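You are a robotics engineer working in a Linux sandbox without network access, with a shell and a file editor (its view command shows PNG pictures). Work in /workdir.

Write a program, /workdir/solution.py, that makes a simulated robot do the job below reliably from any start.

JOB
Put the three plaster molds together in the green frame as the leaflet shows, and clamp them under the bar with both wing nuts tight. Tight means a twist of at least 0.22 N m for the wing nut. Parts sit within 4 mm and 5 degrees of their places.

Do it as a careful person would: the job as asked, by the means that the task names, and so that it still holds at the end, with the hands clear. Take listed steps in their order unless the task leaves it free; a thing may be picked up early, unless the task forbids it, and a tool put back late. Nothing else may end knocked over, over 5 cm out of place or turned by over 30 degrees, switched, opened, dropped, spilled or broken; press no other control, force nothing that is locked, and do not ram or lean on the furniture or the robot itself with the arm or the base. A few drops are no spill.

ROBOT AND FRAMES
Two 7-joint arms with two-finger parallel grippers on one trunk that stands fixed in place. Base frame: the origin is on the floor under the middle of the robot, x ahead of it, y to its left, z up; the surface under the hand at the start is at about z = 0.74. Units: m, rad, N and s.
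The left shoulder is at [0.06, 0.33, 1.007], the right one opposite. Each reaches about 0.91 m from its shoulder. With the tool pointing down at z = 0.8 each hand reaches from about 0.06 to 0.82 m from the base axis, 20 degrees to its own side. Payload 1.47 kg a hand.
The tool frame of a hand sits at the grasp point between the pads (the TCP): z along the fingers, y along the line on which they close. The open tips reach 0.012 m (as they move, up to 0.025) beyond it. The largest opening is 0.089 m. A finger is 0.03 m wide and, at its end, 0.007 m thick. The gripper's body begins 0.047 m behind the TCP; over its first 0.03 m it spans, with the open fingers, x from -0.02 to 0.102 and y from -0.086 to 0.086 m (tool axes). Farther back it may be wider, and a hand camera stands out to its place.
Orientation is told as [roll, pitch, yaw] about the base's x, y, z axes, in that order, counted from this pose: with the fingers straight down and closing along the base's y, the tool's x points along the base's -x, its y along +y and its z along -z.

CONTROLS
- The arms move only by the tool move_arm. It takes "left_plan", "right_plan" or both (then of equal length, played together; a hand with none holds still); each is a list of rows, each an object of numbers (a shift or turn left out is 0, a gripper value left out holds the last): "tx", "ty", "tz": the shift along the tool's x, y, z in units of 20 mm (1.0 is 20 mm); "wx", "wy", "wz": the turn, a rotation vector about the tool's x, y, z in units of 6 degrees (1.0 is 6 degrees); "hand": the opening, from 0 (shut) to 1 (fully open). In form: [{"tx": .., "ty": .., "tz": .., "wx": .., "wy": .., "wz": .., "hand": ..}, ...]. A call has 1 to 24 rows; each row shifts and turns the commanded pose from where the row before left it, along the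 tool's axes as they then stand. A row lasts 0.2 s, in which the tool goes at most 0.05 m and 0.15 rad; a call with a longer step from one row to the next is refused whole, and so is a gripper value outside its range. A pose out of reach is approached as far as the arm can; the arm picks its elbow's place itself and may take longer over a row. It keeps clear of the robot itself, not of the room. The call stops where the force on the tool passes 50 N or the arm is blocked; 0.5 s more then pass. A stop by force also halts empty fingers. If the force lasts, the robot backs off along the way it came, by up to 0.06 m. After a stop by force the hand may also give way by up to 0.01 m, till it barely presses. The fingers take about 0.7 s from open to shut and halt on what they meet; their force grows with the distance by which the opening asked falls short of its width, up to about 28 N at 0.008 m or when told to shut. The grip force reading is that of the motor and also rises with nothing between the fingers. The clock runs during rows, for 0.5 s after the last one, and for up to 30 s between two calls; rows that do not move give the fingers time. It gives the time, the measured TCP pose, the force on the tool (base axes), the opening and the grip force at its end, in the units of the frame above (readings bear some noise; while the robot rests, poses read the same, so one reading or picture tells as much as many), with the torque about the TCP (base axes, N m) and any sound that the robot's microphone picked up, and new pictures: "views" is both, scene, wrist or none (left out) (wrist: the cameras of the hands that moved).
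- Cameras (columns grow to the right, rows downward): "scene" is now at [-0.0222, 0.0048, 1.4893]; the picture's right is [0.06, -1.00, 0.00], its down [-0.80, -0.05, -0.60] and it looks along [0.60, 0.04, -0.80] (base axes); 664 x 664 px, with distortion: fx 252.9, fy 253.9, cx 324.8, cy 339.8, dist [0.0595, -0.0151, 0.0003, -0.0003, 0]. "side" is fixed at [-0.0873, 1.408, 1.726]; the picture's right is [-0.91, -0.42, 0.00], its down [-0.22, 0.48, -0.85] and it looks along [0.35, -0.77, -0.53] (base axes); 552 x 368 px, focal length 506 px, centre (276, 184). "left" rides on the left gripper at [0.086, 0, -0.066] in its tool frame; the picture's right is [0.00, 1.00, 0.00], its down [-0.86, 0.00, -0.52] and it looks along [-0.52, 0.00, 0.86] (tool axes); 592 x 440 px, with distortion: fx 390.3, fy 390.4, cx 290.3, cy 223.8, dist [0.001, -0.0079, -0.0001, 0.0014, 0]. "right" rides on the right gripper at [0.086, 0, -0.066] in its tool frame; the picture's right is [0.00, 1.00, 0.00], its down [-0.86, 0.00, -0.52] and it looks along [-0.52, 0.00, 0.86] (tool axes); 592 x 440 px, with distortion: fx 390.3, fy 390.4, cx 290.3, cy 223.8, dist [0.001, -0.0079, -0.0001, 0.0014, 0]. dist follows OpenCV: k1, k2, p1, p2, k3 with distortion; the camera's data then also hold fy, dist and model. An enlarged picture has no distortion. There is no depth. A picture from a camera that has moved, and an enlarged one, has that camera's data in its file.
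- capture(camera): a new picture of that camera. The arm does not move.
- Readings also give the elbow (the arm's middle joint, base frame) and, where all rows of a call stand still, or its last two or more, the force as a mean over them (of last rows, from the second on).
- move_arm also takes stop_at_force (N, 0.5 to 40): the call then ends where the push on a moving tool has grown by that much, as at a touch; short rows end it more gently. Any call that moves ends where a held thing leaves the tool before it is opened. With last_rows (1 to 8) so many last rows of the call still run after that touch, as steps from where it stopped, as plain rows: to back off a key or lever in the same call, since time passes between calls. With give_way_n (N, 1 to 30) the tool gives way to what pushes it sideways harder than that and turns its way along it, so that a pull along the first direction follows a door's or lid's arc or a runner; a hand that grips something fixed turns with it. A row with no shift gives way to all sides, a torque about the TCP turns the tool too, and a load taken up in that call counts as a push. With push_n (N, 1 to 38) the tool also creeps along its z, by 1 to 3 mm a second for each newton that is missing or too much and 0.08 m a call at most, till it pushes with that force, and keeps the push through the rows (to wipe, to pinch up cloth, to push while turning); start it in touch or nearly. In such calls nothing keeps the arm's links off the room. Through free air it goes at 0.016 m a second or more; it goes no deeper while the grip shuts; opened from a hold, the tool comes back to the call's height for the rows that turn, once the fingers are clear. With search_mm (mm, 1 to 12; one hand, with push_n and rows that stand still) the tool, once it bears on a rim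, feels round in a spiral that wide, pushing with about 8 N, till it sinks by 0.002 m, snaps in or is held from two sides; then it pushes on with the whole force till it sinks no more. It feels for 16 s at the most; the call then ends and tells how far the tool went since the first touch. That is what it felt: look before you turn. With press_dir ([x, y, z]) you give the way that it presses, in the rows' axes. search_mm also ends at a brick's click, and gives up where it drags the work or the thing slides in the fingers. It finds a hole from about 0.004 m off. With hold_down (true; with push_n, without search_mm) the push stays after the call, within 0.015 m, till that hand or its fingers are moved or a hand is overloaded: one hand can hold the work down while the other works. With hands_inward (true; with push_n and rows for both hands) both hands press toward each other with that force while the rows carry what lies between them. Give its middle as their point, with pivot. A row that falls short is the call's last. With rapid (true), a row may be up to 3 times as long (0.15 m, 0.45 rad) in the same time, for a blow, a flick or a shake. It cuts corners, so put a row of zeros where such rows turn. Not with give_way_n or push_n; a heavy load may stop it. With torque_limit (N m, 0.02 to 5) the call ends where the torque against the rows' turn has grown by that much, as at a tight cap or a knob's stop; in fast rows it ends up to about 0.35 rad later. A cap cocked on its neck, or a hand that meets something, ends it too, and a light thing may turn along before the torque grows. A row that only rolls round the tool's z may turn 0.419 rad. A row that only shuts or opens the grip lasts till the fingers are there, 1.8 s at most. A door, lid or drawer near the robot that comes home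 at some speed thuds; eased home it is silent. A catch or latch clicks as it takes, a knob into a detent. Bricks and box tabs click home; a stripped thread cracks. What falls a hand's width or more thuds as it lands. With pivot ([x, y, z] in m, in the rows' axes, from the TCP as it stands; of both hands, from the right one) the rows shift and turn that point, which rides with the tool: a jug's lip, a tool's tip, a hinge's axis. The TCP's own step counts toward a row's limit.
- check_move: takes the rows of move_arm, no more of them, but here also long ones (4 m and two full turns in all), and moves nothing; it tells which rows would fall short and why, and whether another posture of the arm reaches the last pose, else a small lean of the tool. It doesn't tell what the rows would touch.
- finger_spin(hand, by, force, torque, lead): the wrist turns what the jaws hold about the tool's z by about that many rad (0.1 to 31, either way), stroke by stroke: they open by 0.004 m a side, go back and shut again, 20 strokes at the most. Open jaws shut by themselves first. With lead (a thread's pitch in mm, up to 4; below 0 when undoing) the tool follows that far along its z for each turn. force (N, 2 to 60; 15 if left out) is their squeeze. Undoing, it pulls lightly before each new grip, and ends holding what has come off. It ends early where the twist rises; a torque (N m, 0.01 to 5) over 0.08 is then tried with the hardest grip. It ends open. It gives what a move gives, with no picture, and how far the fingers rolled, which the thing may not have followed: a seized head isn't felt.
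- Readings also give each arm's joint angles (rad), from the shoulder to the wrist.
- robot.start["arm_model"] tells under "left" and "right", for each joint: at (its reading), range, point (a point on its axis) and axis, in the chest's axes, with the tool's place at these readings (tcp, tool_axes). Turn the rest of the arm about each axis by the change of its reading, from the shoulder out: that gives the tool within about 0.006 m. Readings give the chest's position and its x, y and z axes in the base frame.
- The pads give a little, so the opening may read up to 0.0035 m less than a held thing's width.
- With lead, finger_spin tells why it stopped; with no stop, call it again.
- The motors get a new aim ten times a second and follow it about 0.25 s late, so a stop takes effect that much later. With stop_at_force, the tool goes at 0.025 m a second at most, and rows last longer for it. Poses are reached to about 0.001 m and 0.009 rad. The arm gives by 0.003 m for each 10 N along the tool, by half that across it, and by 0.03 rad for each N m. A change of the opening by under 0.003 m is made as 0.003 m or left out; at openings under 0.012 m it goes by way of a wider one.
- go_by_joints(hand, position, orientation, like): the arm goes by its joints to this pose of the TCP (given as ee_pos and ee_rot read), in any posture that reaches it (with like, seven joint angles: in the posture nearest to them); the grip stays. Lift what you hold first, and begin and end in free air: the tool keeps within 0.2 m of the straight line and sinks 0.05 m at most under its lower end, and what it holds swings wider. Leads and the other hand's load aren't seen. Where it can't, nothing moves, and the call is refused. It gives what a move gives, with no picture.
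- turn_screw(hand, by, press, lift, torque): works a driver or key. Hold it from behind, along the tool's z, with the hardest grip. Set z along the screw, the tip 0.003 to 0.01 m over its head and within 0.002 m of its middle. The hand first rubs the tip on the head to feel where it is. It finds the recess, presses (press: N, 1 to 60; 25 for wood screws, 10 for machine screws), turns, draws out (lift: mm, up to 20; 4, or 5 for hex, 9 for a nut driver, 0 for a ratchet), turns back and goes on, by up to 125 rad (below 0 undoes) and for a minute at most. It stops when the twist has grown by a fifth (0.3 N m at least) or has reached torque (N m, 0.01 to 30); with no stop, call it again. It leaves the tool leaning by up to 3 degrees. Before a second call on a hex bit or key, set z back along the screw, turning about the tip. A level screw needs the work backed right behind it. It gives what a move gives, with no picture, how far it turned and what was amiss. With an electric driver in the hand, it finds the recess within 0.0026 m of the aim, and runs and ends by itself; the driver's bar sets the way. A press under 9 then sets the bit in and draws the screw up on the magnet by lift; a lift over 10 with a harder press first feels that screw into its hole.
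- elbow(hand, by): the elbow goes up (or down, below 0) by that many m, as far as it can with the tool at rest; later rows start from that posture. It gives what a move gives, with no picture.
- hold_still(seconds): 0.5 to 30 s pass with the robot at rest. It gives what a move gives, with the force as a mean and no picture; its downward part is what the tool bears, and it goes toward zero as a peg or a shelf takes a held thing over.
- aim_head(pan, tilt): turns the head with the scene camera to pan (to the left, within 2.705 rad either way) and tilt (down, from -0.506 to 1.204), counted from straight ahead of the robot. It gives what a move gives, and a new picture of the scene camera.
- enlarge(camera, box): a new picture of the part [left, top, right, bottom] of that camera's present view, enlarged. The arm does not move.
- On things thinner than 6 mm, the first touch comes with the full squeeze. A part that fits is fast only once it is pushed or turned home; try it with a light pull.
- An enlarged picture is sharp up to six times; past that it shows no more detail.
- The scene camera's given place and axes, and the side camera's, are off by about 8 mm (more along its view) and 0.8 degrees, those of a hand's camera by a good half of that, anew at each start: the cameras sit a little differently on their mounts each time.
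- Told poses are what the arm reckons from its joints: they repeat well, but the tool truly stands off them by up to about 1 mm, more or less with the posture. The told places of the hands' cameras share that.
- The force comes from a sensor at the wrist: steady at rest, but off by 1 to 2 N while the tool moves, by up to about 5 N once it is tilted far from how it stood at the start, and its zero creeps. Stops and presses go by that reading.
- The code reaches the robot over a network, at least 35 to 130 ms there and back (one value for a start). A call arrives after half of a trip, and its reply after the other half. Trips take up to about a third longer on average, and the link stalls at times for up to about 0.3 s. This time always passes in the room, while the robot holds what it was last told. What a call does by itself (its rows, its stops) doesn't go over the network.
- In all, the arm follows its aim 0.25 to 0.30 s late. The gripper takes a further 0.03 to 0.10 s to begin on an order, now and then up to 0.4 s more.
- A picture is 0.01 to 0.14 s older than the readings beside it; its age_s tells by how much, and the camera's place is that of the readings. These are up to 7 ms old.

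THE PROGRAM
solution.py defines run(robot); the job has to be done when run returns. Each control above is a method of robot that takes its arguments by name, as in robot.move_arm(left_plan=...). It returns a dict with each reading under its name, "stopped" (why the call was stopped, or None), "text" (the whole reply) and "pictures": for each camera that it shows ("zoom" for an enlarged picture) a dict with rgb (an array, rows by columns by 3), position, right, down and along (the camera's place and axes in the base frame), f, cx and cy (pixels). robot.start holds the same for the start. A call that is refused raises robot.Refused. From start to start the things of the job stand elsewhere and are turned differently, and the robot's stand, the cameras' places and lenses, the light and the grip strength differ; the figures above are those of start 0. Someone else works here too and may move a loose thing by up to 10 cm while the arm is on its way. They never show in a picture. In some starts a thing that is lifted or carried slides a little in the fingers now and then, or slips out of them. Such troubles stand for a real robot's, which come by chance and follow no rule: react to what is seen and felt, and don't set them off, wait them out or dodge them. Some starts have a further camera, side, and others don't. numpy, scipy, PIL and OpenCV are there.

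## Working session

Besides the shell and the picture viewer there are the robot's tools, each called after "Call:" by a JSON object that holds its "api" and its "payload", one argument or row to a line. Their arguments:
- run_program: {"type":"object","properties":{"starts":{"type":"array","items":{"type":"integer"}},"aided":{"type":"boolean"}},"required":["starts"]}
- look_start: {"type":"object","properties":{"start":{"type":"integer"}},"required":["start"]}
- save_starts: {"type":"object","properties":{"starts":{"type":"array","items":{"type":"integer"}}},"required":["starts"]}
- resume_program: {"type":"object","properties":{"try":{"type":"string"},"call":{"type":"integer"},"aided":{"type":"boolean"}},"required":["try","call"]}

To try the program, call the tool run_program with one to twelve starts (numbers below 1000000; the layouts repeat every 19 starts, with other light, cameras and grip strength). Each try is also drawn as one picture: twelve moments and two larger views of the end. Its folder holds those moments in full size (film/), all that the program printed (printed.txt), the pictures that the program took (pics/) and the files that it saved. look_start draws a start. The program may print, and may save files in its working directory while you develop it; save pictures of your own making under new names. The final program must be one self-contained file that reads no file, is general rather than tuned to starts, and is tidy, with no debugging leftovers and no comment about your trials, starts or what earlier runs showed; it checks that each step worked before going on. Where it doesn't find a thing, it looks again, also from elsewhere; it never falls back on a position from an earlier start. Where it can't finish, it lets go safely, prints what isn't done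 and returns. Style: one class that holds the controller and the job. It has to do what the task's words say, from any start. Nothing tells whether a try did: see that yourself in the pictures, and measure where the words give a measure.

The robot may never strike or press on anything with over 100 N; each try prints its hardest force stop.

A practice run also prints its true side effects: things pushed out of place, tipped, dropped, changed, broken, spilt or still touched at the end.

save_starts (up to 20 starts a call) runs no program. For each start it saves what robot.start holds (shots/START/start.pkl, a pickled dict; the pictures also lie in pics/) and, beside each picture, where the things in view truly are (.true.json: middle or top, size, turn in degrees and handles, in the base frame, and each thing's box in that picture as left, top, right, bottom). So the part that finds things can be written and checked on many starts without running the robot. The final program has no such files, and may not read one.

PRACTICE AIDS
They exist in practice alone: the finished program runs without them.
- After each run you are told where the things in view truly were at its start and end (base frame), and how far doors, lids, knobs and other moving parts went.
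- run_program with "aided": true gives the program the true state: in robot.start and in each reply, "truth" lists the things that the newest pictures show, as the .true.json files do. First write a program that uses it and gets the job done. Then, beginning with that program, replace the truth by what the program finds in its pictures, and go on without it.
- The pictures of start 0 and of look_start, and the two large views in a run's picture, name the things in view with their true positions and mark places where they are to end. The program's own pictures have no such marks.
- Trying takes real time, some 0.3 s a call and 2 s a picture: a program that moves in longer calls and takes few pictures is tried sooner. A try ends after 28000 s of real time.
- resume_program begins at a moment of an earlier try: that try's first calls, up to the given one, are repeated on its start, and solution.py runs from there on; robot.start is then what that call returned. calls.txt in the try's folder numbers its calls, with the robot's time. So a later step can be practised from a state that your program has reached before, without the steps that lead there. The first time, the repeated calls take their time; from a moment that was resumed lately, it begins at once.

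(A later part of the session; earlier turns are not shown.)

```bash
cd /workdir/dev; cat vis.py
```

```text
from geo import *
from parts import *
# ---------------------------------------------------------------- pictures

GAMMA = 2.2
MAP = np.stack(np.meshgrid(np.arange(0.12, 0.95, 0.003), np.arange(-0.75, 0.75, 0.003), 0.0), -1)[:, :, 0]


def finger_tip(width):
    """How far the finger tips reach beyond the TCP at an opening."""
    return np.sqrt(0.055 ** 2 - (width / 2 - 0.00894) ** 2) - 0.03004


def fingers_shape(width):
    """The fingers in the tool's frame, a little larger than life."""
    inner, tip = width / 2 / MM - 1, finger_tip(width) / MM + 1.5
    solids = [block(-16.5, 16.5, s * inner, s * (inner + 10), tip - 43, tip) for s in (-1, 1)]
    solids += [np.r_[rect(-11, 11, s * inner, s * (inner + 15), tip - 10),
                     rect(-11, 11, s * inner, s * (inner + 22), tip - 60)] for s in (-1, 1)]
    return shape(solids, [])


def tints_of(image):
    """Maps (0 to 255) of the things' colours, judged against the wood of board and table."""
    light = np.log(image + 4)
    red, yellow, lit = light[..., 0] - light[..., 1], light[..., 1] - light[..., 2], light[..., 1]
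    wood = (red > 0.05) & (red < 0.4) & (yellow > 0.12) & (lit > 3.7)
    usual = [np.median(m[wood]) for m in (red, yellow, lit)] if wood.mean() > 0.05 else (0.22, 0.26, 4.6)
    red, yellow, lit = red - usual[0], yellow - usual[1], lit - usual[2]
    cool = np.clip((-0.06 - yellow) / 0.08, 0, 1) * (lit > -0.6)
    pink = np.clip((red - 0.45 * yellow - 0.04) / 0.06, 0, 1)
    white = np.clip((-0.02 - yellow) / 0.04, 0, 1) * np.clip((lit - 0.1) / 0.2, 0, 1)
    maps = {"green": (red < -0.27) & (yellow > -0.35), "pink": cool * pink,
            "pale": np.maximum(cool, white) * (1 - pink) * (red > -0.3),
            "yellow": (yellow > 0.1) & (lit > 0.1) & (red < 0.25), "orange": (red > 0.3) & (yellow > 0.1)}
    return {name: (255 * m).astype(np.uint8) for name, m in maps.items()}


def make_view(picture, hand=None, tool=None, width=0.0):
    """A picture without distortion, with its camera's told pose."""
    rgb, f = picture["rgb"], picture["f"]
    lens = np.array([[f, 0, picture["cx"]], [0, f, picture["cy"]], [0, 0, 1]])
    if picture.get("dist") is not None:
        true = lens * [[1, 1, 1], [1, picture["fy"] / f, 1], [1, 1, 1]]
        rgb = cv2.undistort(np.ascontiguousarray(rgb), true, np.array(picture["dist"]), None, lens)
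    axes = Rotation.from_matrix(np.c_[picture["right"], picture["down"], picture["along"]])
    told = pose(axes.as_matrix(), picture["position"])
    fingers = [Record(body=fingers_shape(width), pose=tool)] if hand else []
    image = cv2.GaussianBlur(rgb.astype(np.float32) ** GAMMA, (0, 0), 0.8) ** (1 / GAMMA)
    return Record(image=image, tints=tints_of(image), f=f, centre=lens[:2, 2] - 0.5, hand=hand,
                  size=np.array(rgb.shape[1::-1]), told=told, pose=told, fingers=fingers)


def reduced(view, by):
    """The view with so many times fewer pixels each way."""
    image = cv2.resize(view.image, None, fx=1 / by, fy=1 / by, interpolation=cv2.INTER_AREA)
    return Record(**dict(vars(view), image=image, f=view.f / by, centre=(view.centre + 0.5) / by - 0.5,
                         size=view.size // by))


def project(view, points):
    """Pixels of points (base frame), and whether they are within the picture."""
    local = (points - view.pose[:3, 3]) @ view.pose[:3, :3]
    pixels = view.f * local[..., :2] / np.maximum(local[..., 2:], 0.01) + view.centre
    within = (pixels > 4) & (pixels < view.size - 5)
    return pixels, (local[..., 2] > 0.01) & within[..., 0] & within[..., 1]


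def in_sight(view, points, blockers):
    """Which points are in the picture and hidden neither by the fingers nor by the blockers."""
    seen, eye = project(view, points)[1], view.pose[:3, 3]
    blockers = view.fingers + [item for item in blockers if item.kind != "board"]
    middles = np.array([item.pose[:3, 3] - eye for item in blockers]).reshape(-1, 3)
    misses = (middles ** 2).sum(1)[:, None] - (middles @ unit(points - eye).T) ** 2
    for item, miss in zip(blockers, misses):
        near = seen & (miss < item.body.radius ** 2)
        if near.any():
            back = inverse(item.pose)
            seen[near] = ~hidden(item.body, moved(back, points[near]), moved(back, eye))
    return seen


def edges_in(view, item, scene):
    """A thing's visible edge points: in the base frame, as pixels, and their normals in the picture."""
    points, tangents = seen_edges(item.body, moved(inverse(item.pose), view.pose[:3, 3]))
    points, tangents = moved(item.pose, points), tangents @ item.pose[:3, :3].T
    keep = in_sight(view, points, but(scene, item))
    keep &= np.abs((tangents * unit(points - view.pose[:3, 3])).sum(1)) < 0.93
    points, tangents = points[keep], tangents[keep]
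    pixels = project(view, points)[0]
    run = unit(project(view, points + 0.1 * MM * tangents)[0] - pixels)
    return points, pixels, np.c_[-run[:, 1], run[:, 0]]


def sample(image, pixels):
    pixels = pixels.astype(np.float32)
    return cv2.remap(image, pixels[..., 0], pixels[..., 1], cv2.INTER_LINEAR, borderMode=cv2.BORDER_REPLICATE)


def edge_offsets(view, pixels, normals, reach):
    """For each point, how far along its normal the picture's likeliest edge lies, and its trust (0 to 1).
    With a long reach, the points first vote on a shift that they share."""
    steps = np.arange(-reach - 2, reach + 3)
    line = pixels[:, None] + steps[:, None] * normals[:, None]
    run = normals[:, None, ::-1] * (1, -1)
    profile = sum(sample(view.image, line + k * run) for k in (-1.5, 0, 1.5)) / 3
    contrast = np.linalg.norm(profile[:, 3:-1] - profile[:, 1:-3], axis=2) / 2
    light = profile ** GAMMA
    slope = np.linalg.norm(light[:, 2:] - light[:, :-2], axis=2)
    before, here, after = slope[:, :-2], slope[:, 1:-1], slope[:, 2:]
    offset = steps[2:-2] + 0.5 * (before - after) / np.minimum(before - 2 * here + after, -1e-6)
    trust = np.where((here > before) & (here >= after) & (contrast > 2.0), np.minimum(contrast / 8, 1), 0.0)
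    each, shared = np.arange(len(pixels)), 0.0
    if reach > 7:
        shifts = np.array([(u, v) for u in steps for v in steps if np.hypot(u, v) < reach])
        votes = cv2.GaussianBlur(trust * np.sqrt(contrast), (7, 1), 1.3)
        tally = votes[each, np.rint(shifts @ normals.T).astype(int) + reach].sum(1)
        shared = normals @ shifts[tally.argmax(), :, None]
    trust = trust / (1 + (3.5 * (offset - shared) / min(reach, 7)) ** 2)
    best = each, trust.argmax(1)
    return np.where(trust[best] > 0, offset[best], 0.0), trust[best]


# ---------------------------------------------------------------- fitting

def nudged(place, step):
    """A pose shifted, and turned about its own origin, by a step in the base's axes."""
    return pose(Rotation.from_rotvec(step[3:]).as_matrix() @ place[:3, :3], place[:3, 3] + step[:3])


def offset_of(place, guess):
    spin = Rotation.from_matrix(place[:3, :3] @ guess[:3, :3].T).as_rotvec()
    return np.r_[place[:3, 3] - guess[:3, 3], spin]


def stiffness(sigmas, axes=np.eye(3)):
    """The weight of a guess whose errors along and about the axes are given in mm and degrees."""
    both = np.kron(np.eye(2), axes)
    return both @ np.diag((np.array(sigmas) * np.repeat([MM, np.pi / 180], 3)) ** -2) @ both.T


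FLAT = stiffness([20, 20, 1, 0.1, 0.1, 5])
SLIDING = stiffness([30, 30, 0.01, 0.001, 0.001, 5])
RESTING = stiffness([4, 4, 2, 3, 3, 4])
SETTLED = stiffness([1, 1, 0.01, 0.01, 0.01, 1])


def adjust(views, loose, scene, reaches, sway=0.0, mounts=None):
    """Moves the loose things, given as (thing, stiffness), until their edges lie on those of the
    pictures. Each camera may sway by about so many mm; given mounts are calibrated too."""
    guesses, sways = [item.pose for item, _ in loose], [np.eye(4)] * len(views)
    hands, bases = list(mounts or ()), [view.pose for view in views]
    size = 6 * (len(loose) + len(views) + len(hands))
    for reach in reaches:
        normal, pull = np.zeros((size, size)), np.zeros(size)
        for v, view in enumerate(views):
            cameras = [len(loose) + v] + ([len(loose) + len(views) + hands.index(view.hand)] if hands else [])
            for k, (item, _) in enumerate(loose):
                edges = [edges_in(view, part, scene) for part in [item] + item.riders]
                points, pixels, normals = (np.vstack(column) for column in zip(*edges))
                if len(points) < 12:
                    continue
                offset, trust = edge_offsets(view, pixels, normals, reach)
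                weight = 0.3 * trust ** 2
                local = moved(inverse(view.pose), points)
                push = view.f / local[:, 2:] * np.c_[normals, -(normals * local[:, :2]).sum(1) / local[:, 2]]
                camera, push = -np.c_[push, np.cross(local, push)], push @ view.pose[:3, :3].T
                jacobian = np.c_[push, np.cross(points - item.pose[:3, 3], push), np.tile(camera, len(cameras))]
                at = np.add.outer(6 * np.array([k] + cameras), np.arange(6)).ravel()
                normal[np.ix_(at, at)] += jacobian.T @ (jacobian * weight[:, None])
                pull[at] += jacobian.T @ (weight * offset)
        priors = [(offset_of(item.pose, guess), stiff) for (item, stiff), guess in zip(loose, guesses)]
        priors += [(to_twist(s), stiffness(np.repeat([sway, sway / 8], 3) + 1e-4)) for s in sways]
        priors += [(to_twist(mounts[hand]), stiffness(np.repeat([7, 0.6], 3))) for hand in hands]
        for k, (offset, stiff) in enumerate(priors):
            normal[6 * k:6 * k + 6, 6 * k:6 * k + 6] += stiff
            pull[6 * k:6 * k + 6] -= stiff @ offset
        steps = iter(np.linalg.solve(normal, pull).reshape(-1, 6))
        for item, _ in loose:
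            set_pose(item, nudged(item.pose, next(steps)))
        sways = [s @ from_twist(next(steps)) for s in sways]
        for hand in hands:
            mounts[hand] = mounts[hand] @ from_twist(next(steps))
        for view, base, s in zip(views, bases, sways):
            view.pose = (view.told @ mounts[view.hand] if hands else base) @ s


def fit_at_height(views, item, scene, z, below):
    """Heights are known better than they are seen: a thing that seems to be near z is fitted there."""
    if -below < item.pose[2, 3] - z < 0.004:
        item.pose = shift(z=z - item.pose[2, 3]) @ item.pose
        adjust(views, [(item, SLIDING)], scene, (7, 5, 4, 3))


def settle(views, item, scene):
    """Levels a resting thing that seems nearly level, and sets it on the floor that it is near."""
    upwards = item.pose[2, :3]
    if np.abs(item.body.corners @ (upwards - np.rint(upwards))).max() < 1.7 * MM:
        item.pose = item.pose @ pose(Rotation.align_vectors([upwards], [np.rint(upwards)])[0].as_matrix())
    gaps = FLOORS - lowest(item.body, item.pose)
    fit_at_height(views, item, scene, item.pose[2, 3] + gaps[np.abs(gaps).argmin()], 0.003)


def rate(views, item, scene):
    """How well the pictures bear a thing out: the shares of its edges and of its colour that
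    they show, and the length of edge (m) that is in sight."""
    hits, colours, tint = [np.zeros(0)], [np.zeros(0)], KINDS[item.kind].tint
    for view in views:
        points, pixels, normals = edges_in(view, item, scene)
        if len(points) >= 12:
            slack = max(0.8, 0.6 * MM * view.f / np.linalg.norm(item.pose[:3, 3] - view.pose[:3, 3]))
            offset, trust = edge_offsets(view, pixels, normals, min(7, int(3 * slack) + 2))
            hits.append(np.minimum(3 * trust, 1) * np.exp(-0.5 * (offset / slack) ** 2))
            inward = pixels + 3 * unit(pixels.mean(0) - pixels)
            colours.append(sample(view.tints[tint], inward[None])[0] / 255 if tint else np.ones(1))
    hits, colours = np.concatenate(hits), np.concatenate(colours)
    return Record(edges=hits.sum() / (len(hits) + 1), colour=colours.sum() / (len(colours) + 1),
                  length=len(hits) * item.body.step)


# ---------------------------------------------------------------- searching

def outline_mask(view, items):
    mask = np.zeros(view.size[::-1], np.uint8)
    for item in items:
        for solid in item.body.solids:
            hull = cv2.convexHull(project(view, moved(item.pose, solid))[0].clip(-2000, 3000).astype(np.int32))
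            cv2.fillConvexPoly(mask, hull, 1)
            cv2.polylines(mask, [hull], True, 1, 30 if item.body.radius > 0.3 else 6)
    return mask


def colour_map(views, tint, height, scene):
    """Over MAP at that height: the share of the views that show a colour clear of the scene's things."""
    total = 0.0
    for view in views:
        clear = 1 - outline_mask(view, view.fingers + [item for item in scene if item.kind != "board"])
        layers = cv2.merge([clear * view.tints[tint], 255 * clear])
        pixels, inside = project(view, MAP + height * UP)
        total = total + sample(layers, pixels) * inside[..., None] / 255
    return total[..., 0] / (total[..., 1] + 0.3)


def edge_fields(view, middle, scale, half):
    """Around a pixel, rescaled: for each of 8 directions, how near (0 to 100) an edge runs that way."""
    warp = np.c_[scale * np.eye(2), half - scale * middle]
    image = cv2.GaussianBlur(view.image, (0, 0), 0.6 / scale) if scale < 0.6 else view.image
    patch = cv2.warpAffine(image, warp, (2 * half, 2 * half), borderMode=cv2.BORDER_REPLICATE)
    dx, dy = cv2.Sobel(patch, cv2.CV_32F, 1, 0), cv2.Sobel(patch, cv2.CV_32F, 0, 1)
    gain = 4 * max(1.0, scale)
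    edges = cv2.Canny((gain * dx).astype(np.int16), (gain * dy).astype(np.int16), 60, 120, L2gradient=True)
    way = np.arctan2(2 * (dx * dy).sum(2), (dx * dx - dy * dy).sum(2)) * 4 / np.pi
    gaps = [cv2.distanceTransform(((edges == 0) | (np.abs((way - k + 4) % 8 - 4) > 0.9)).astype(np.uint8),
                                  cv2.DIST_L2, 3) for k in range(8)]
    return (100 / (1 + np.minimum(gaps, 99) ** 2 / 5)).astype(np.uint8)


def search(views, kind, spot, rotations, span, floors, scene):
    """For each rotation the best place of a thing near a spot, by its edges: (score, pose), best first."""
    body = KINDS[kind].body
    grain = 0.3 * MM + body.radius / 65
    steps = np.arange(-span, span + grain, 1.5 * grain)
    shifts = np.stack(np.meshgrid(steps, steps, np.array(floors) - floors[0]), -1).reshape(-1, 3)
    trials = [thing(kind, set_on(body, rotation, *spot[:2], floors[0])) for rotation in rotations]
    scores, centre = np.zeros((len(trials), len(shifts))), trials[0].pose[:3, 3]
    for view in views:
        middle = project(view, centre)[0]
        scale = moved(inverse(view.pose), centre)[2] / view.f / grain
        slides = np.rint(scale * (project(view, centre + shifts)[0] - middle)).astype(int)
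        wide, half = np.abs(slides).max(), int(1.4 * body.radius / grain)
        windows = sliding_window_view(edge_fields(view, middle, scale, half + wide), (2 * wide + 1,) * 2, (1, 2))
        for k, trial in enumerate(trials):
            _, pixels, normals = edges_in(view, trial, scene)
            at = np.rint(scale * (pixels - middle) + half).astype(int).clip(0, 2 * half - 1)
            way = np.rint(np.arctan2(normals[:, 1], normals[:, 0]) * 8 / np.pi).astype(int) % 8
            total = windows[way[::2], at[::2, 1], at[::2, 0]].sum(0, dtype=np.uint16)
            scores[k] += total[slides[:, 1] + wide, slides[:, 0] + wide] / 50 - 0.4 * len(at)
    found = [(row.max() * body.step, shift(*shifts[row.argmax()]) @ t.pose) for row, t in zip(scores, trials)]
    return sorted(found, key=lambda option: -option[0])


def attitudes(kind, stage):
    """The rotations to try: first upright, then on the other faces, then leaning on something."""
    known = KINDS[kind]
    leans = [turn("z", -a) @ turn("x", 16) @ turn("z", a) for a in range(0, 360 // len(known.spins), 45)]
    rests = (known.rests[:known.usual], known.rests[known.usual:],
             [lean @ rest for lean in leans for rest in known.rests[:known.usual]],
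             [turn("xy", (a, b)) for a in range(0, 360, 30) for b in (-60, -30, 0, 30, 60)])[stage]
    step = np.degrees(4 * MM / known.body.radius + 0.04) * (1 + (stage > 2))
    return [turn("z", yaw) @ rest for rest in rests
            for yaw in np.arange(0, 360 / len(known.spins) if abs(rest[2, 2]) > 0.999 else 360, step)]


def alike(kind, a, b, distance, degrees):
    """Whether two poses of a thing look the same, within so much."""
    return any((np.array(apart(a @ spin, b)) < (distance, degrees)).all() for spin in KINDS[kind].spins)


def refined(views, kind, place, scene, stiff=stiffness([10, 10, 6, 8, 8, 8])):
    """A thing fitted to the pictures from a rough pose, with its rating."""
    item = thing(kind, place)
    adjust(views, [(item, stiff)], scene, (9, 7, 6, 4, 3, 3))
    item.rating = rate(views, item, scene)
    return item


def is_convincing(item, least):
    return item.rating.edges > least and item.rating.colour > 0.35 and item.rating.length > 6 * item.body.radius


def merit(item):
    return (item.rating.edges - 0.3) * item.rating.length


def right_way_round(views, item, scene):
    """A half turned end for end has nearly the same edges: the best of its four ways."""
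    flips = [turn(axis, 180) for axis in "xyz"] if item.kind == "half" else []
    return max([item] + [refined(views, "half", item.pose @ flip, scene) for flip in flips], key=merit)


def recognise(views, kinds, spot, scene, span=0.03, stages=3):
    """The thing near a spot that the pictures bear out best, or None if they don't show the spot."""
    views = [view for view in views if in_sight(view, spot[None], scene)[0]]
    views = sorted(views, key=lambda view: np.linalg.norm(project(view, spot)[0] - view.centre + (0, 40)))[:5]
    floors = np.arange(TABLE, BOARD + MM, 0.006) + max(0.0, spot[2] - 0.79)
    found = []
    for stage in range(stages if views else 0):
        for kind in kinds:
            starts = []
            for _, place in search(views[:3], kind, spot, attitudes(kind, stage), span, floors, scene):
                if len(starts) < 3 and not any(alike(kind, place, other, 1.0, 25) for other in starts):
                    starts.append(place)
            found += [refined(views, kind, place, scene) for place in starts]
        if max(found, key=merit).rating.edges > 0.68:
            break
    return right_way_round(views, max(found, key=merit), scene) if found else None


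def strongest(votes, blur, tried):
    """The place and strength of the strongest patch in a colour map, away from the spots tried."""
    votes = cv2.GaussianBlur(votes, (0, 0), blur / 0.003)
    for spot in tried:
        votes[np.linalg.norm(MAP[..., :2] - spot[:2], axis=2) < 0.035] = 0.0
    at = np.unravel_index(votes.argmax(), votes.shape)
    return MAP[at], votes[at]


def lacking(scene, kinds):
    return [kind for kind in kinds if sum(item.kind == kind for item in scene) < KINDS[kind].count]


def find_parts(views, scene, allowed):
    """Adds to the scene the lacking small parts that the pictures show on the allowed part of MAP."""
    groups = ((("collar",), 0.765, 0.013, 0.35), (("foot", "half"), 0.775, 0.013, 0.35),
              (("nut",), 0.76, 0.008, 0.15))
    for least, on_others in ((0.62, False), (0.48, False), (0.55, True)):
        for kinds, height, blur, faint in groups:
            tried, tint = [], KINDS[kinds[0]].tint
            while lacking(scene, kinds) and len(tried) < 4:
                known = [item for item in scene if not on_others or KINDS[item.kind].tint == tint]
                votes = colour_map(views, tint, height, known) * allowed
                spot, strength = strongest(votes, blur, tried)
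                if strength < faint:
                    break
                item = recognise(views, lacking(scene, kinds), spot + height * UP, scene)
                if item and is_convincing(item, least) and is_vacant(item, scene):
                    settle(views, item, scene)
                    scene.append(item)
                else:
                    tried.append(spot)


def is_vacant(item, scene):
    """Whether no known thing lies where a new one is thought to be."""
    core = moved(item.pose, 0.6 * item.body.corners)
    return not any(apart(item.pose, other.pose)[0] < 0.015
                   or (clearance(other.body, moved(inverse(other.pose), core)) < 0).mean() > 0.2
                   for other in scene if other.kind != "board")


def find_large(views, kind, spot, yaws, span, scene, floor=BOARD):
    """A large thing that stands upright near a spot, turned by one of the yaws."""
    views = [view for view in views if in_sight(view, spot[None], [])[0]]
    views.sort(key=lambda view: np.linalg.norm(project(view, spot)[0] - view.centre))
    rotations = [turn("z", yaw) for yaw in yaws]
    for part in (1, 0.4, 0.2):
        place = search(views[:4], kind, spot, rotations, part * span, [floor], scene)[0][1]
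        spot = place[:3, 3]
    return thing(kind, place)


def patch_of(views, tint, scene):
    """The cells of MAP in the strongest large patch of a colour; None if there is none."""
    votes = colour_map(views, tint, 0.765, scene)
    spot, strength = strongest(votes, 0.03, [])
    patches = cv2.connectedComponents((cv2.GaussianBlur(votes, (0, 0), 3) > 0.35).astype(np.uint8))[1]
    near = (np.linalg.norm(MAP - spot, axis=2) < 0.03) & (patches > 0)
    return MAP[patches == np.bincount(patches[near]).argmax()] if strength > 0.2 and near.any() else None


def find_by_colour(views, kind, scene):
    """The frame or the bar, from the patch of its colour; None if there is none."""
    cells = patch_of(views, KINDS[kind].tint, scene)
    if cells is None:
        return None
    axis = np.linalg.svd(cells - cells.mean(0), full_matrices=False)[2][0]
    yaw = np.degrees(np.arctan2(axis[1], axis[0])) % 180 - 180
    return find_large(views, kind, cells.mean(0) + 0.765 * UP, yaw + np.arange(-8, 9, 2), 0.06, scene)


def find_setting(views, overview, mounts):
    """Calibrates the hands' cameras, and gives frame, board, leaflet and bar; nothing without the frame."""
    frame = find_by_colour(views, "frame", [])
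    if frame is None:
        return []
    yaws = heading(frame.pose) + np.arange(-30, 31, 2)
    leaflet = find_large([overview], "leaflet", moved(frame.pose, np.array([0, 0.19, 0])), yaws, 0.12, [], TABLE)
    bar = find_by_colour(views, "bar", [frame, leaflet])
    scene = [frame, leaflet] + [bar] * (bar is not None)
    adjust(views, [(item, FLAT) for item in but(scene, leaflet)], scene, (20, 16, 12, 10, 7, 5, 4), 0.5, mounts)
    boards = [find_large(some, "board", frame.pose[:3, 3], yaws[10:-10], 0.15, scene, TABLE)
              for some in ([overview], views)]
    for item in boards + [leaflet]:
        adjust(views, [(item, SLIDING)], scene, (24, 24, 16, 16, 10, 7, 5))
    return [frame, max(boards, key=lambda board: rate(views, board, scene).edges)] + scene[1:]


def find_rag(views):
    """The orange rag as an obstacle, in a list that is empty if there is none."""
    cells = patch_of(views, "orange", [])
    if cells is None:
        return []
    middle = cells.mean(0)
    solid = np.r_[cells - middle, 0.7 * (cells - middle) + 0.08 * UP] / MM
    return [Record(body=shape([solid[ConvexHull(solid).vertices]], []), pose=shift(*middle + TABLE * UP))]


def on_table(board):
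    """The part of MAP that isn't beyond the table's front edge, which the board lies close to."""
    return moved(inverse(board.pose), MAP)[..., 1] > -0.2


def follow_thing(view, item, scene, stiff, nudges=()):
    """Fits a thing anew to a close view, from its pose and, if need be, from the nudged ones; gives
    its rating."""
    fits = []
    for guess in [item.pose] + [nudge @ item.pose for nudge in nudges]:
        for by in (1, 3):
            fit = thing(item.kind, guess)
            if by > 1:
                adjust([reduced(view, by)], [(fit, stiff)], but(scene, item), (12, 9, 6, 4))
            adjust([view], [(fit, stiff)], but(scene, item), (10, 8, 6, 5, 4, 3))
            fit.rating = rate([view], fit, but(scene, item))
            fits.append(fit)
        if max(fits, key=merit).rating.edges > 0.65:
            break
    best = max(fits, key=merit)
    item.pose = best.pose
    return best.rating


def follow_frame(views, frame, scene):
    """Fits the frame and its riders anew; gives the share of their edges that the views bear out,
    or 1 if they hardly show them."""
    adjust(views, [(frame, stiffness([3, 3, 0.01, 0.001, 0.001, 0.5]))], scene, (12, 9, 7, 5, 4, 3))
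    ratings = [rate(views, item, scene) for item in [frame] + frame.riders]
    length = sum(rating.length for rating in ratings)
    LOG("  frame", round(length, 2), round(sum(rating.edges * rating.length for rating in ratings) / (length + 1e-6), 2), show(frame))  #DBG
    return sum(rating.edges * rating.length for rating in ratings) / length if length > 0.4 else 1.0
```

```bash
cd /workdir/dev; cat plan.py
```

```text
from geo import *
from parts import *
from vis import *
from kin import *
# ---------------------------------------------------------------- room to move

ORIGIN, CELLS = np.array([0.0, -0.8, TABLE]), (1100, 1600)
GAP = 3 * MM


def skin(low, high, step):
    """Points on the faces of the frustum between two rects."""
    counts = (np.ptp(np.r_[low, high], axis=0) / step).astype(int) + 2
    grid = np.stack(np.meshgrid(*[np.linspace(0, 1, n) for n in counts]), -1).reshape(-1, 3)
    grid = grid[(grid % 1 == 0).any(1)]
    first, last = (loop[0] + grid * (loop[2] - loop[0]) for loop in (low, high))
    return first + grid[:, 2:] * (last - first)


@lru_cache(maxsize=None)
def hand_skin(width, gap=GAP):
    """Points on a hand, in the tool's frame, whose fingers move between a width and a gap beyond it."""
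    inner, outer, tip = width / 2 / MM, (width / 2 + gap) / MM, finger_tip(width) / MM
    pad = ((12.5, 7, 0), (15, 7, 3), (15, 7, 40))
    link = ((9, 7, 7), (9, 12.5, 10), (10, 12.5, 47), (10, 31, 64), (10, 41, 84), (10, 41, 100))
    patches = []
    for side in (-1, 1):
        for profile, step in ((pad, 4.5), (link, 8)):
            cuts = [rect(-x, x, side * inner, side * (outer + y), tip - back) for x, y, back in profile]
            patches += [skin(a, b, step) for a, b in zip(cuts, cuts[1:])]
    for low, high, step in ((rect(-25, 25, -53, 53, -47), rect(-35, 35, -53, 53, -150), 11),
                            (rect(30, 110, -27, 27, -46), rect(30, 114, -27, 27, -102), 11),
                            (rect(-59, -30, -19, 19, -88), rect(-59, -30, -19, 19, -132), 11),
                            (plate(90, 90, -150), plate(100, 100, -300), 22)):
        patches.append(skin(low, high, step))
    return (np.vstack(patches) * MM).astype(np.float32)


def relief(scene):
    """The heights of the things' tops (mm over the table) on a grid of 1 mm."""
    top = np.zeros(CELLS, np.uint8)
    for item in scene:
        for solid in item.body.solids:
            corners = (moved(item.pose, solid) - ORIGIN) / MM
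            low = corners.min(0)[:2].astype(int).clip(0, CELLS)
            high = (corners.max(0)[:2].astype(int) + 2).clip(0, CELLS)
            patch = top[low[0]:high[0], low[1]:high[1]]
            x, y = np.ogrid[low[0]:high[0], low[1]:high[1]]
            roof = np.full(patch.shape, min(corners[:, 2].max(), 254))
            for a, b, c, d in np.unique(ConvexHull(corners).equations.round(4), axis=0):
                if c > -0.2:
                    roof = np.minimum(roof, (0.5 * np.hypot(a, b) - a * x - b * y - d) / max(c, 1e-3))
            outline = cv2.convexHull(np.rint(corners[:, 1::-1] - low[::-1]).astype(np.int32))
            if patch.size:
                inside = cv2.fillConvexPoly(np.zeros_like(patch), outline, 1)
                np.maximum(patch, inside * np.rint(roof.clip(0)).astype(np.uint8), out=patch)
    return top


def make_site(scene, misses=()):
    """The relief of a scene, bare and widened by several margins, and the tool poses that failed in it."""
    top = relief(scene)
    tight, easy = (cv2.dilate(top, cv2.getStructuringElement(cv2.MORPH_ELLIPSE, (n, n))) for n in (5, 13))
    wide, far = (cv2.dilate(top, np.ones((n, n), np.uint8)) for n in (37, 111))
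    return Record(top=top, tight=tight, easy=easy, wide=wide, far=far, misses=misses)


def depth_in(top, points):
    """How far the deepest of each set of points (axes before points) lies under a relief."""
    x, y = (((points[..., k, :] - ORIGIN[k]) / MM + 0.5).astype(np.int32).clip(0, CELLS[k] - 1) for k in (0, 1))
    return (top[x, y] * np.float32(MM) - points[..., 2, :]).max(-1) + TABLE


def carried(poses, points):
    poses = np.asarray(poses, np.float32)
    return poses[..., :3, :3] @ points.T.astype(np.float32) + poses[..., :3, 3:]


def backed_off(tools, distance):
    """Tool poses moved as nearly upwards as they can be along their pads."""
    across, out = tools[..., :3, 1], tools.copy()
    out[..., :3, 3] += distance * unit(UP - across * across[..., 2:])
    return out


def passage(top, margin, chain, joints, start, goal, points):
    """The poses that lead the hand's points from start to goal, a margin over a relief."""
    level = np.array([start] + route(chain, joints, start, goal, step=min(0.03, 5 * margin))[0])
    z = level[:, 2, 3] + (depth_in(top, carried(level, points)) + margin).clip(0)
    z = np.maximum(z, np.minimum(np.maximum(np.r_[z[1:], 0], np.r_[0, z[:-1]]), z + 0.03))
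    for _ in range(len(z) ** 2):
        z[1:-1] = np.maximum(z[1:-1], (z[:-2] + z[2:]) / 2)
    level[:, 2, 3] = z
    poses = glide(start, level[0]) + [level[0]]
    for a, b in zip(level, level[1:]):
        poses += glide(a, b, swing=0.145)
    return poses + [level[-1]] + glide(level[-1], goal)


# ---------------------------------------------------------------- grasps

def grasp_pose(axis, side, angle, anchor, across, past, width):
    """The tool's pose in a thing's frame. It closes along an axis, comes at an angle about it, and has
    its tips so far (mm) across and past an anchor."""
    closing = side * np.eye(3)[axis]
    ahead = Rotation.from_rotvec(np.radians(angle) * np.eye(3)[axis]).apply(-np.eye(3)[1 if axis == 2 else 2])
    tips = pose(np.c_[np.cross(closing, ahead), closing, ahead], np.multiply(anchor, MM))
    return tips @ shift(across * MM, 0, past * MM - finger_tip(width))


def block_grasps(size, axes):
    """Grasps of a block (mm) along the axes, given with their costs; small or lopsided holds cost more."""
    grasps, half = [], np.array(size) / 2
    pad = np.stack(np.meshgrid(np.arange(-14, 15, 2), 0, np.arange(-39, 0, 2)), -1).reshape(-1, 3)
    for (axis, extra), side, angle, across, past in product(axes.items(), (1, -1), range(0, 360, 15),
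                                                             (0, 10, -10, 20, -20), (4, 0, -5, -11, -18)):
        width = size[axis] * MM
        tool = grasp_pose(axis, side, angle, (0, 0, 0), across, past, width)
        touch = moved(tool, pad * MM + finger_tip(width) * UP) / MM
        touch = touch[(np.abs(touch) < half).all(1)]
        if len(touch) > 45 and half @ np.abs(tool[:3, 2]) + past < 44:
            weak = 2.5 * max(0, 1 - len(touch) / 110) + (np.linalg.norm(touch.mean(0)) / 25) ** 2
            grasps.append(Record(tool=tool, width=width, cost=extra + weak, final=True, rough=False))
    return grasps


def nut_grasps():
    """A nut is screwed on by the faces of its wings, and turned over by their tips."""
    grasps = [Record(tool=grasp_pose(1, side, 0, (0, 0, 0), 0, -2.5, 0.0033), width=0.0033, cost=0.0, final=True,
                     rough=False) for side in (1, -1)]
    for side, angle, across, past in product((1, -1), range(0, 360, 5), (0, 5, -5, 9, -9), (3.5, 5, 8)):
        grasps.append(Record(tool=grasp_pose(0, side, angle, (0, 0, 2.4), across, past, 0.046), width=0.046,
                             cost=(across / 12) ** 2 + (8 - past) / 5, final=False, rough=False))
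    return grasps


def pinches(nut):
    """Plumb grasps for a nut that lies askew, good only for moving it to level ground."""
    grasps = []
    for axis, yaw, lift in product((0, 2), (90, 270), np.arange(1.5, 14, 3) * MM):
        tool = shift(*nut.pose[:3, 3]) @ turn("z", heading(nut.pose, axis) + yaw) @ TOOL_DOWN
        corners = moved(inverse(tool) @ nut.pose, nut.body.corners)
        ends = corners[[corners[:, 1].argmin(), corners[:, 1].argmax()]]
        width, tips = round(np.ptp(ends[:, 1]), 3), corners[:, 2].max() - lift
        short = max(0.0, ends[:, 2].max() + 0.004 - tips)
        tool = tool @ shift(*ends.mean(0)[:2], tips - finger_tip(width))
        grasps.append(Record(tool=inverse(nut.pose) @ tool, width=width, cost=3 + 500 * short, final=False, rough=True))
    return grasps


GRASPS = {"foot": block_grasps((52, 84, 22), {0: 0, 1: 5, 2: 1}),
          "collar": block_grasps((52, 84, 24), {0: 0, 1: 5, 2: 1}),
          "half": block_grasps((52, 43, 66), {0: 0, 1: 1.5, 2: 3}),
          "bar": block_grasps((60, 44, 18), {1: 0, 2: 1}),
          "nut": nut_grasps()}


# ---------------------------------------------------------------- planning

EASY = 7.0


def lean_of(tools):
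    return np.degrees(np.arccos(-tools[..., 2, 2].clip(-1, 1)))


def lean_cost(tools):
    return np.where((lean_of(tools) < 68) & (np.abs(tools[..., 2, 1]) < 0.6), lean_of(tools) / 30, np.inf)


def crowding(site, tools, width):
    """The cost of the hand's coming near to things at the tool poses; infinite where it would touch."""
    points = carried(tools, hand_skin(width))
    depth = depth_in(site.tight, points)
    near = np.maximum(depth_in(site.easy, points), depth)
    askew = (depth < 0) & (np.abs(tools[:, 2, 1]) > 0.05)
    for distance in (0.02, 0.045):
        later = depth_in(site.tight, carried(backed_off(tools[askew], distance), hand_skin(width)))
        depth[askew] = np.maximum(depth[askew], later)
    return np.where(depth < -0.7 * MM, 1.5 * np.clip(near / (5 * MM) + 0.7, 0, 1), np.inf)


def straining(site, chain, tools):
    """The cost of an arm's reaching the tool poses and rising from them; infinite where it can't."""
    both = np.r_[tools, shift(z=0.07) @ tools @ shift(z=-0.02)]
    joints, room = postures(chain, both)
    _, points, jacobians = forward(chain, joints)
    forearm = points[:, 4, :, None] + jacobians[:, 3:, 4, None] * np.array([0.0, 0.08, 0.16])
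    own_side = np.minimum(*(np.sign(chain.points[0, 1]) * y for y in (both[:, 1, 3], points[:, 4, 1]))) > -0.22
    room = np.where(own_side & (depth_in(site.far, forearm) < -0.07), room, -1).reshape(2, -1).min(0)
    return np.where(room > 0, 2 * (1 - room / 0.4).clip(0), np.inf)


def effort(site, chains, tools, holds):
    """The costs of the holds (grasps by a hand) at their tool poses."""
    cost = lean_cost(tools)
    for missed in site.misses:
        gaps = np.linalg.norm(tools[:, :3] - missed[:3], axis=1)
        cost += 1.5 * (gaps < (0.3, 0.3, 0.3, 0.03)).all(1)
    for width in {hold.width for hold in holds}:
        some = np.isfinite(cost) & (np.array([hold.width for hold in holds]) == width)
        cost[some] += crowding(site, tools[some], width)
    for hand, chain in chains.items():
        some = np.isfinite(cost) & np.array([hold.hand == hand for hold in holds], bool)
        if some.any():
            cost[some] += straining(site, chain, tools[some])
    return cost


def holds_at(site, chains, place, holds):
    """The holds that work on a thing at a place, with the effort added to their costs, best first."""
    costs = effort(site, chains, place @ np.array([hold.tool for hold in holds]), holds) if holds else []
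    found = [Record(**dict(vars(hold), cost=hold.cost + cost, origin=hold))
             for hold, cost in zip(holds, costs) if cost < np.inf]
    return sorted(found, key=lambda hold: hold.cost)


def by_either_hand(grasps):
    return [Record(hand=hand, **vars(grasp)) for grasp in grasps for hand in SIDE]


def best_move(site, chains, holds, targets, extras, limit=np.inf):
    """The cheapest hold and target, with a cost under the limit; None if there is none."""
    if not holds:
        return None
    tools = (np.array(targets)[:, None] @ np.array([hold.tool for hold in holds])).reshape(-1, 4, 4)
    known = np.add.outer(extras, [hold.cost for hold in holds]).ravel()
    least, best = known + lean_cost(tools), None
    for some in np.array_split(np.argsort(least), len(least) // 120 + 1)[:50]:
        if least[some[0]] >= limit:
            break
        costs = known[some] + effort(site, chains, tools[some], [holds[k % len(holds)] for k in some])
        if costs.min() < limit:
            limit, (target, hold) = costs.min(), divmod(some[costs.argmin()], len(holds))
            best = Record(cost=limit, hold=holds[hold], target=targets[target], final=False)
    return best


def free_spots(site, item):
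    """Places on the bare board with room for a thing, and their costs: roomy and near ones cost less."""
    bare = cv2.distanceTransform((site.top == round((BOARD - TABLE) / MM)).astype(np.uint8), cv2.DIST_L2, 3)
    x, y = np.mgrid[0:CELLS[0]:5, 0:CELLS[1]:5].reshape(2, -1)
    room = bare[x, y] * MM - min(np.linalg.norm(item.body.high[:2]), 0.045)
    places, spots = np.c_[x, y][room > 0] * MM + ORIGIN[:2], []
    cost = 2 * (1 - room[room > 0] / 0.04).clip(0) + np.linalg.norm(places - item.pose[:2, 3], axis=1)
    while len(spots) < 14 and cost.size and cost.min() < np.inf:
        spots.append((places[cost.argmin()], cost.min()))
        cost[np.linalg.norm(places - spots[-1][0], axis=1) < 0.06] = np.inf
    return spots


def few_of(holds, count):
    """The best holds that differ in hand or direction."""
    kept = []
    for hold in sorted(holds, key=lambda hold: hold.cost):
        if all(hold.hand != other.hand or apart(hold.tool, other.tool)[1] > 12 for other in kept):
            kept.append(hold)
        if len(kept) == count:
            break
    return kept


BARE = make_site([])


def on_bare_table(item, rest, holds):
    return holds_at(BARE, {}, set_on(item.body, rest, 0.5, 0.0, TABLE), holds)


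def lay_down(site, chains, spots, item, holds, rest, slants, onward, limit):
    """The best move to a spot where a thing, let go at one of the slants, comes to a rest from which
    one of the onward holds (None: no matter) can take it."""
    places = np.array([set_on(item.body, turn("z", yaw) @ rest, *spot, BOARD)
                       for spot, _ in spots for yaw in range(0, 360, 20)]).reshape(-1, 4, 4)
    costs = np.repeat([cost for _, cost in spots], 18)
    costs[depth_in(site.easy, carried(places, item.body.points)) > MM] = np.inf
    if onward is not None:
        some = costs < limit
        costs[some] += np.min([hold.cost + effort(site, chains, places[some] @ hold.tool, [hold] * some.sum())
                               for hold in onward], axis=0)
    best, some = None, costs < limit
    for slant in slants if some.any() else ():
        usable = [hold.origin for hold in on_bare_table(item, rest @ turn("x", slant), holds)[:40]]
        targets = [set_on(item.body, pose(place[:3, :3]) @ turn("x", slant), *place[:2, 3], BOARD)
                   for place in places[some]]
        move = best_move(site, chains, usable, targets, costs[some] + (slant / 22) ** 2, limit)
        if move:
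            best, limit = move, move.cost
            best.rest = set_on(item.body, pose(move.target[:3, :3]) @ turn("x", -slant), *move.target[:2, 3], BOARD)
    return best


def ways_to_lie(kind):
    """The rests that a kind is laid down on, from upright to upside down, each with its slants."""
    if kind == "nut":
        return [[(np.eye(4), (0, 18, -18, 24, -24, 29, -29, 34, -34))], [(turn("x", a), (0,)) for a in (119, -119)]]
    rests = ([(0, 0)], [(90, 0), (-90, 0), (0, 90), (0, -90)], [(180, 0)])
    return [[(turn("xy", rest), (0,)) for rest in tier] for tier in rests]


def move_to_goal(site, chains, item, holds, goals):
    """The best move by one of the holds straight to one of the goals that nothing lies on."""
    ways = np.array([2 * apart(item.pose, goal)[0] for goal in goals])
    ways[depth_in(site.top, carried(goals, 0.7 * item.body.corners)) > 0.005] = np.inf
    best = best_move(site, chains, [hold for hold in holds if hold.final], goals, ways)
    if best:
        best.final = True
    return best


def move_on(site, chains, spots, item, holds, goals):
    """The best move by one of the holds: to a goal, or else to a spot from where the thing can get there."""
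    best = move_to_goal(site, chains, item, holds, goals)
    if not holds or (best and best.cost < EASY):
        return best
    final = by_either_hand(grasp for grasp in GRASPS[item.kind] if grasp.final)
    onward = [hold for goal in goals for hold in holds_at(site, chains, goal, final)]
    for tier in ways_to_lie(item.kind):
        for rest, slants in tier:
            usable = few_of(on_bare_table(item, rest, onward), 6)
            if usable:
                best = lay_down(site, chains, spots, item, holds, rest, slants, usable,
                                best.cost - 1 if best else np.inf) or best
        if best:
            break
        onward = [Record(**dict(vars(hold), cost=hold.cost + (slant / 22) ** 2))
                  for rest, slants in tier for slant in slants
                  for hold in on_bare_table(item, rest @ turn("x", slant), by_either_hand(GRASPS[item.kind]))]
    return best


def move_aside(site, chains, spots, item, holds):
    """The best move that takes a thing to one of the spots, lying much as it does."""
    upwards = item.pose[2, :3]
    rests = [rest for tier in ways_to_lie(item.kind) for rest, _ in tier if rest[2, :3] @ upwards > 0.8]
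    for rest in rests + [pose(item.pose[:3, :3])] * (item.kind == "nut"):
        best = lay_down(site, chains, spots, item, holds, rest, (0,), None, np.inf)
        if best:
            return best
    return None
```

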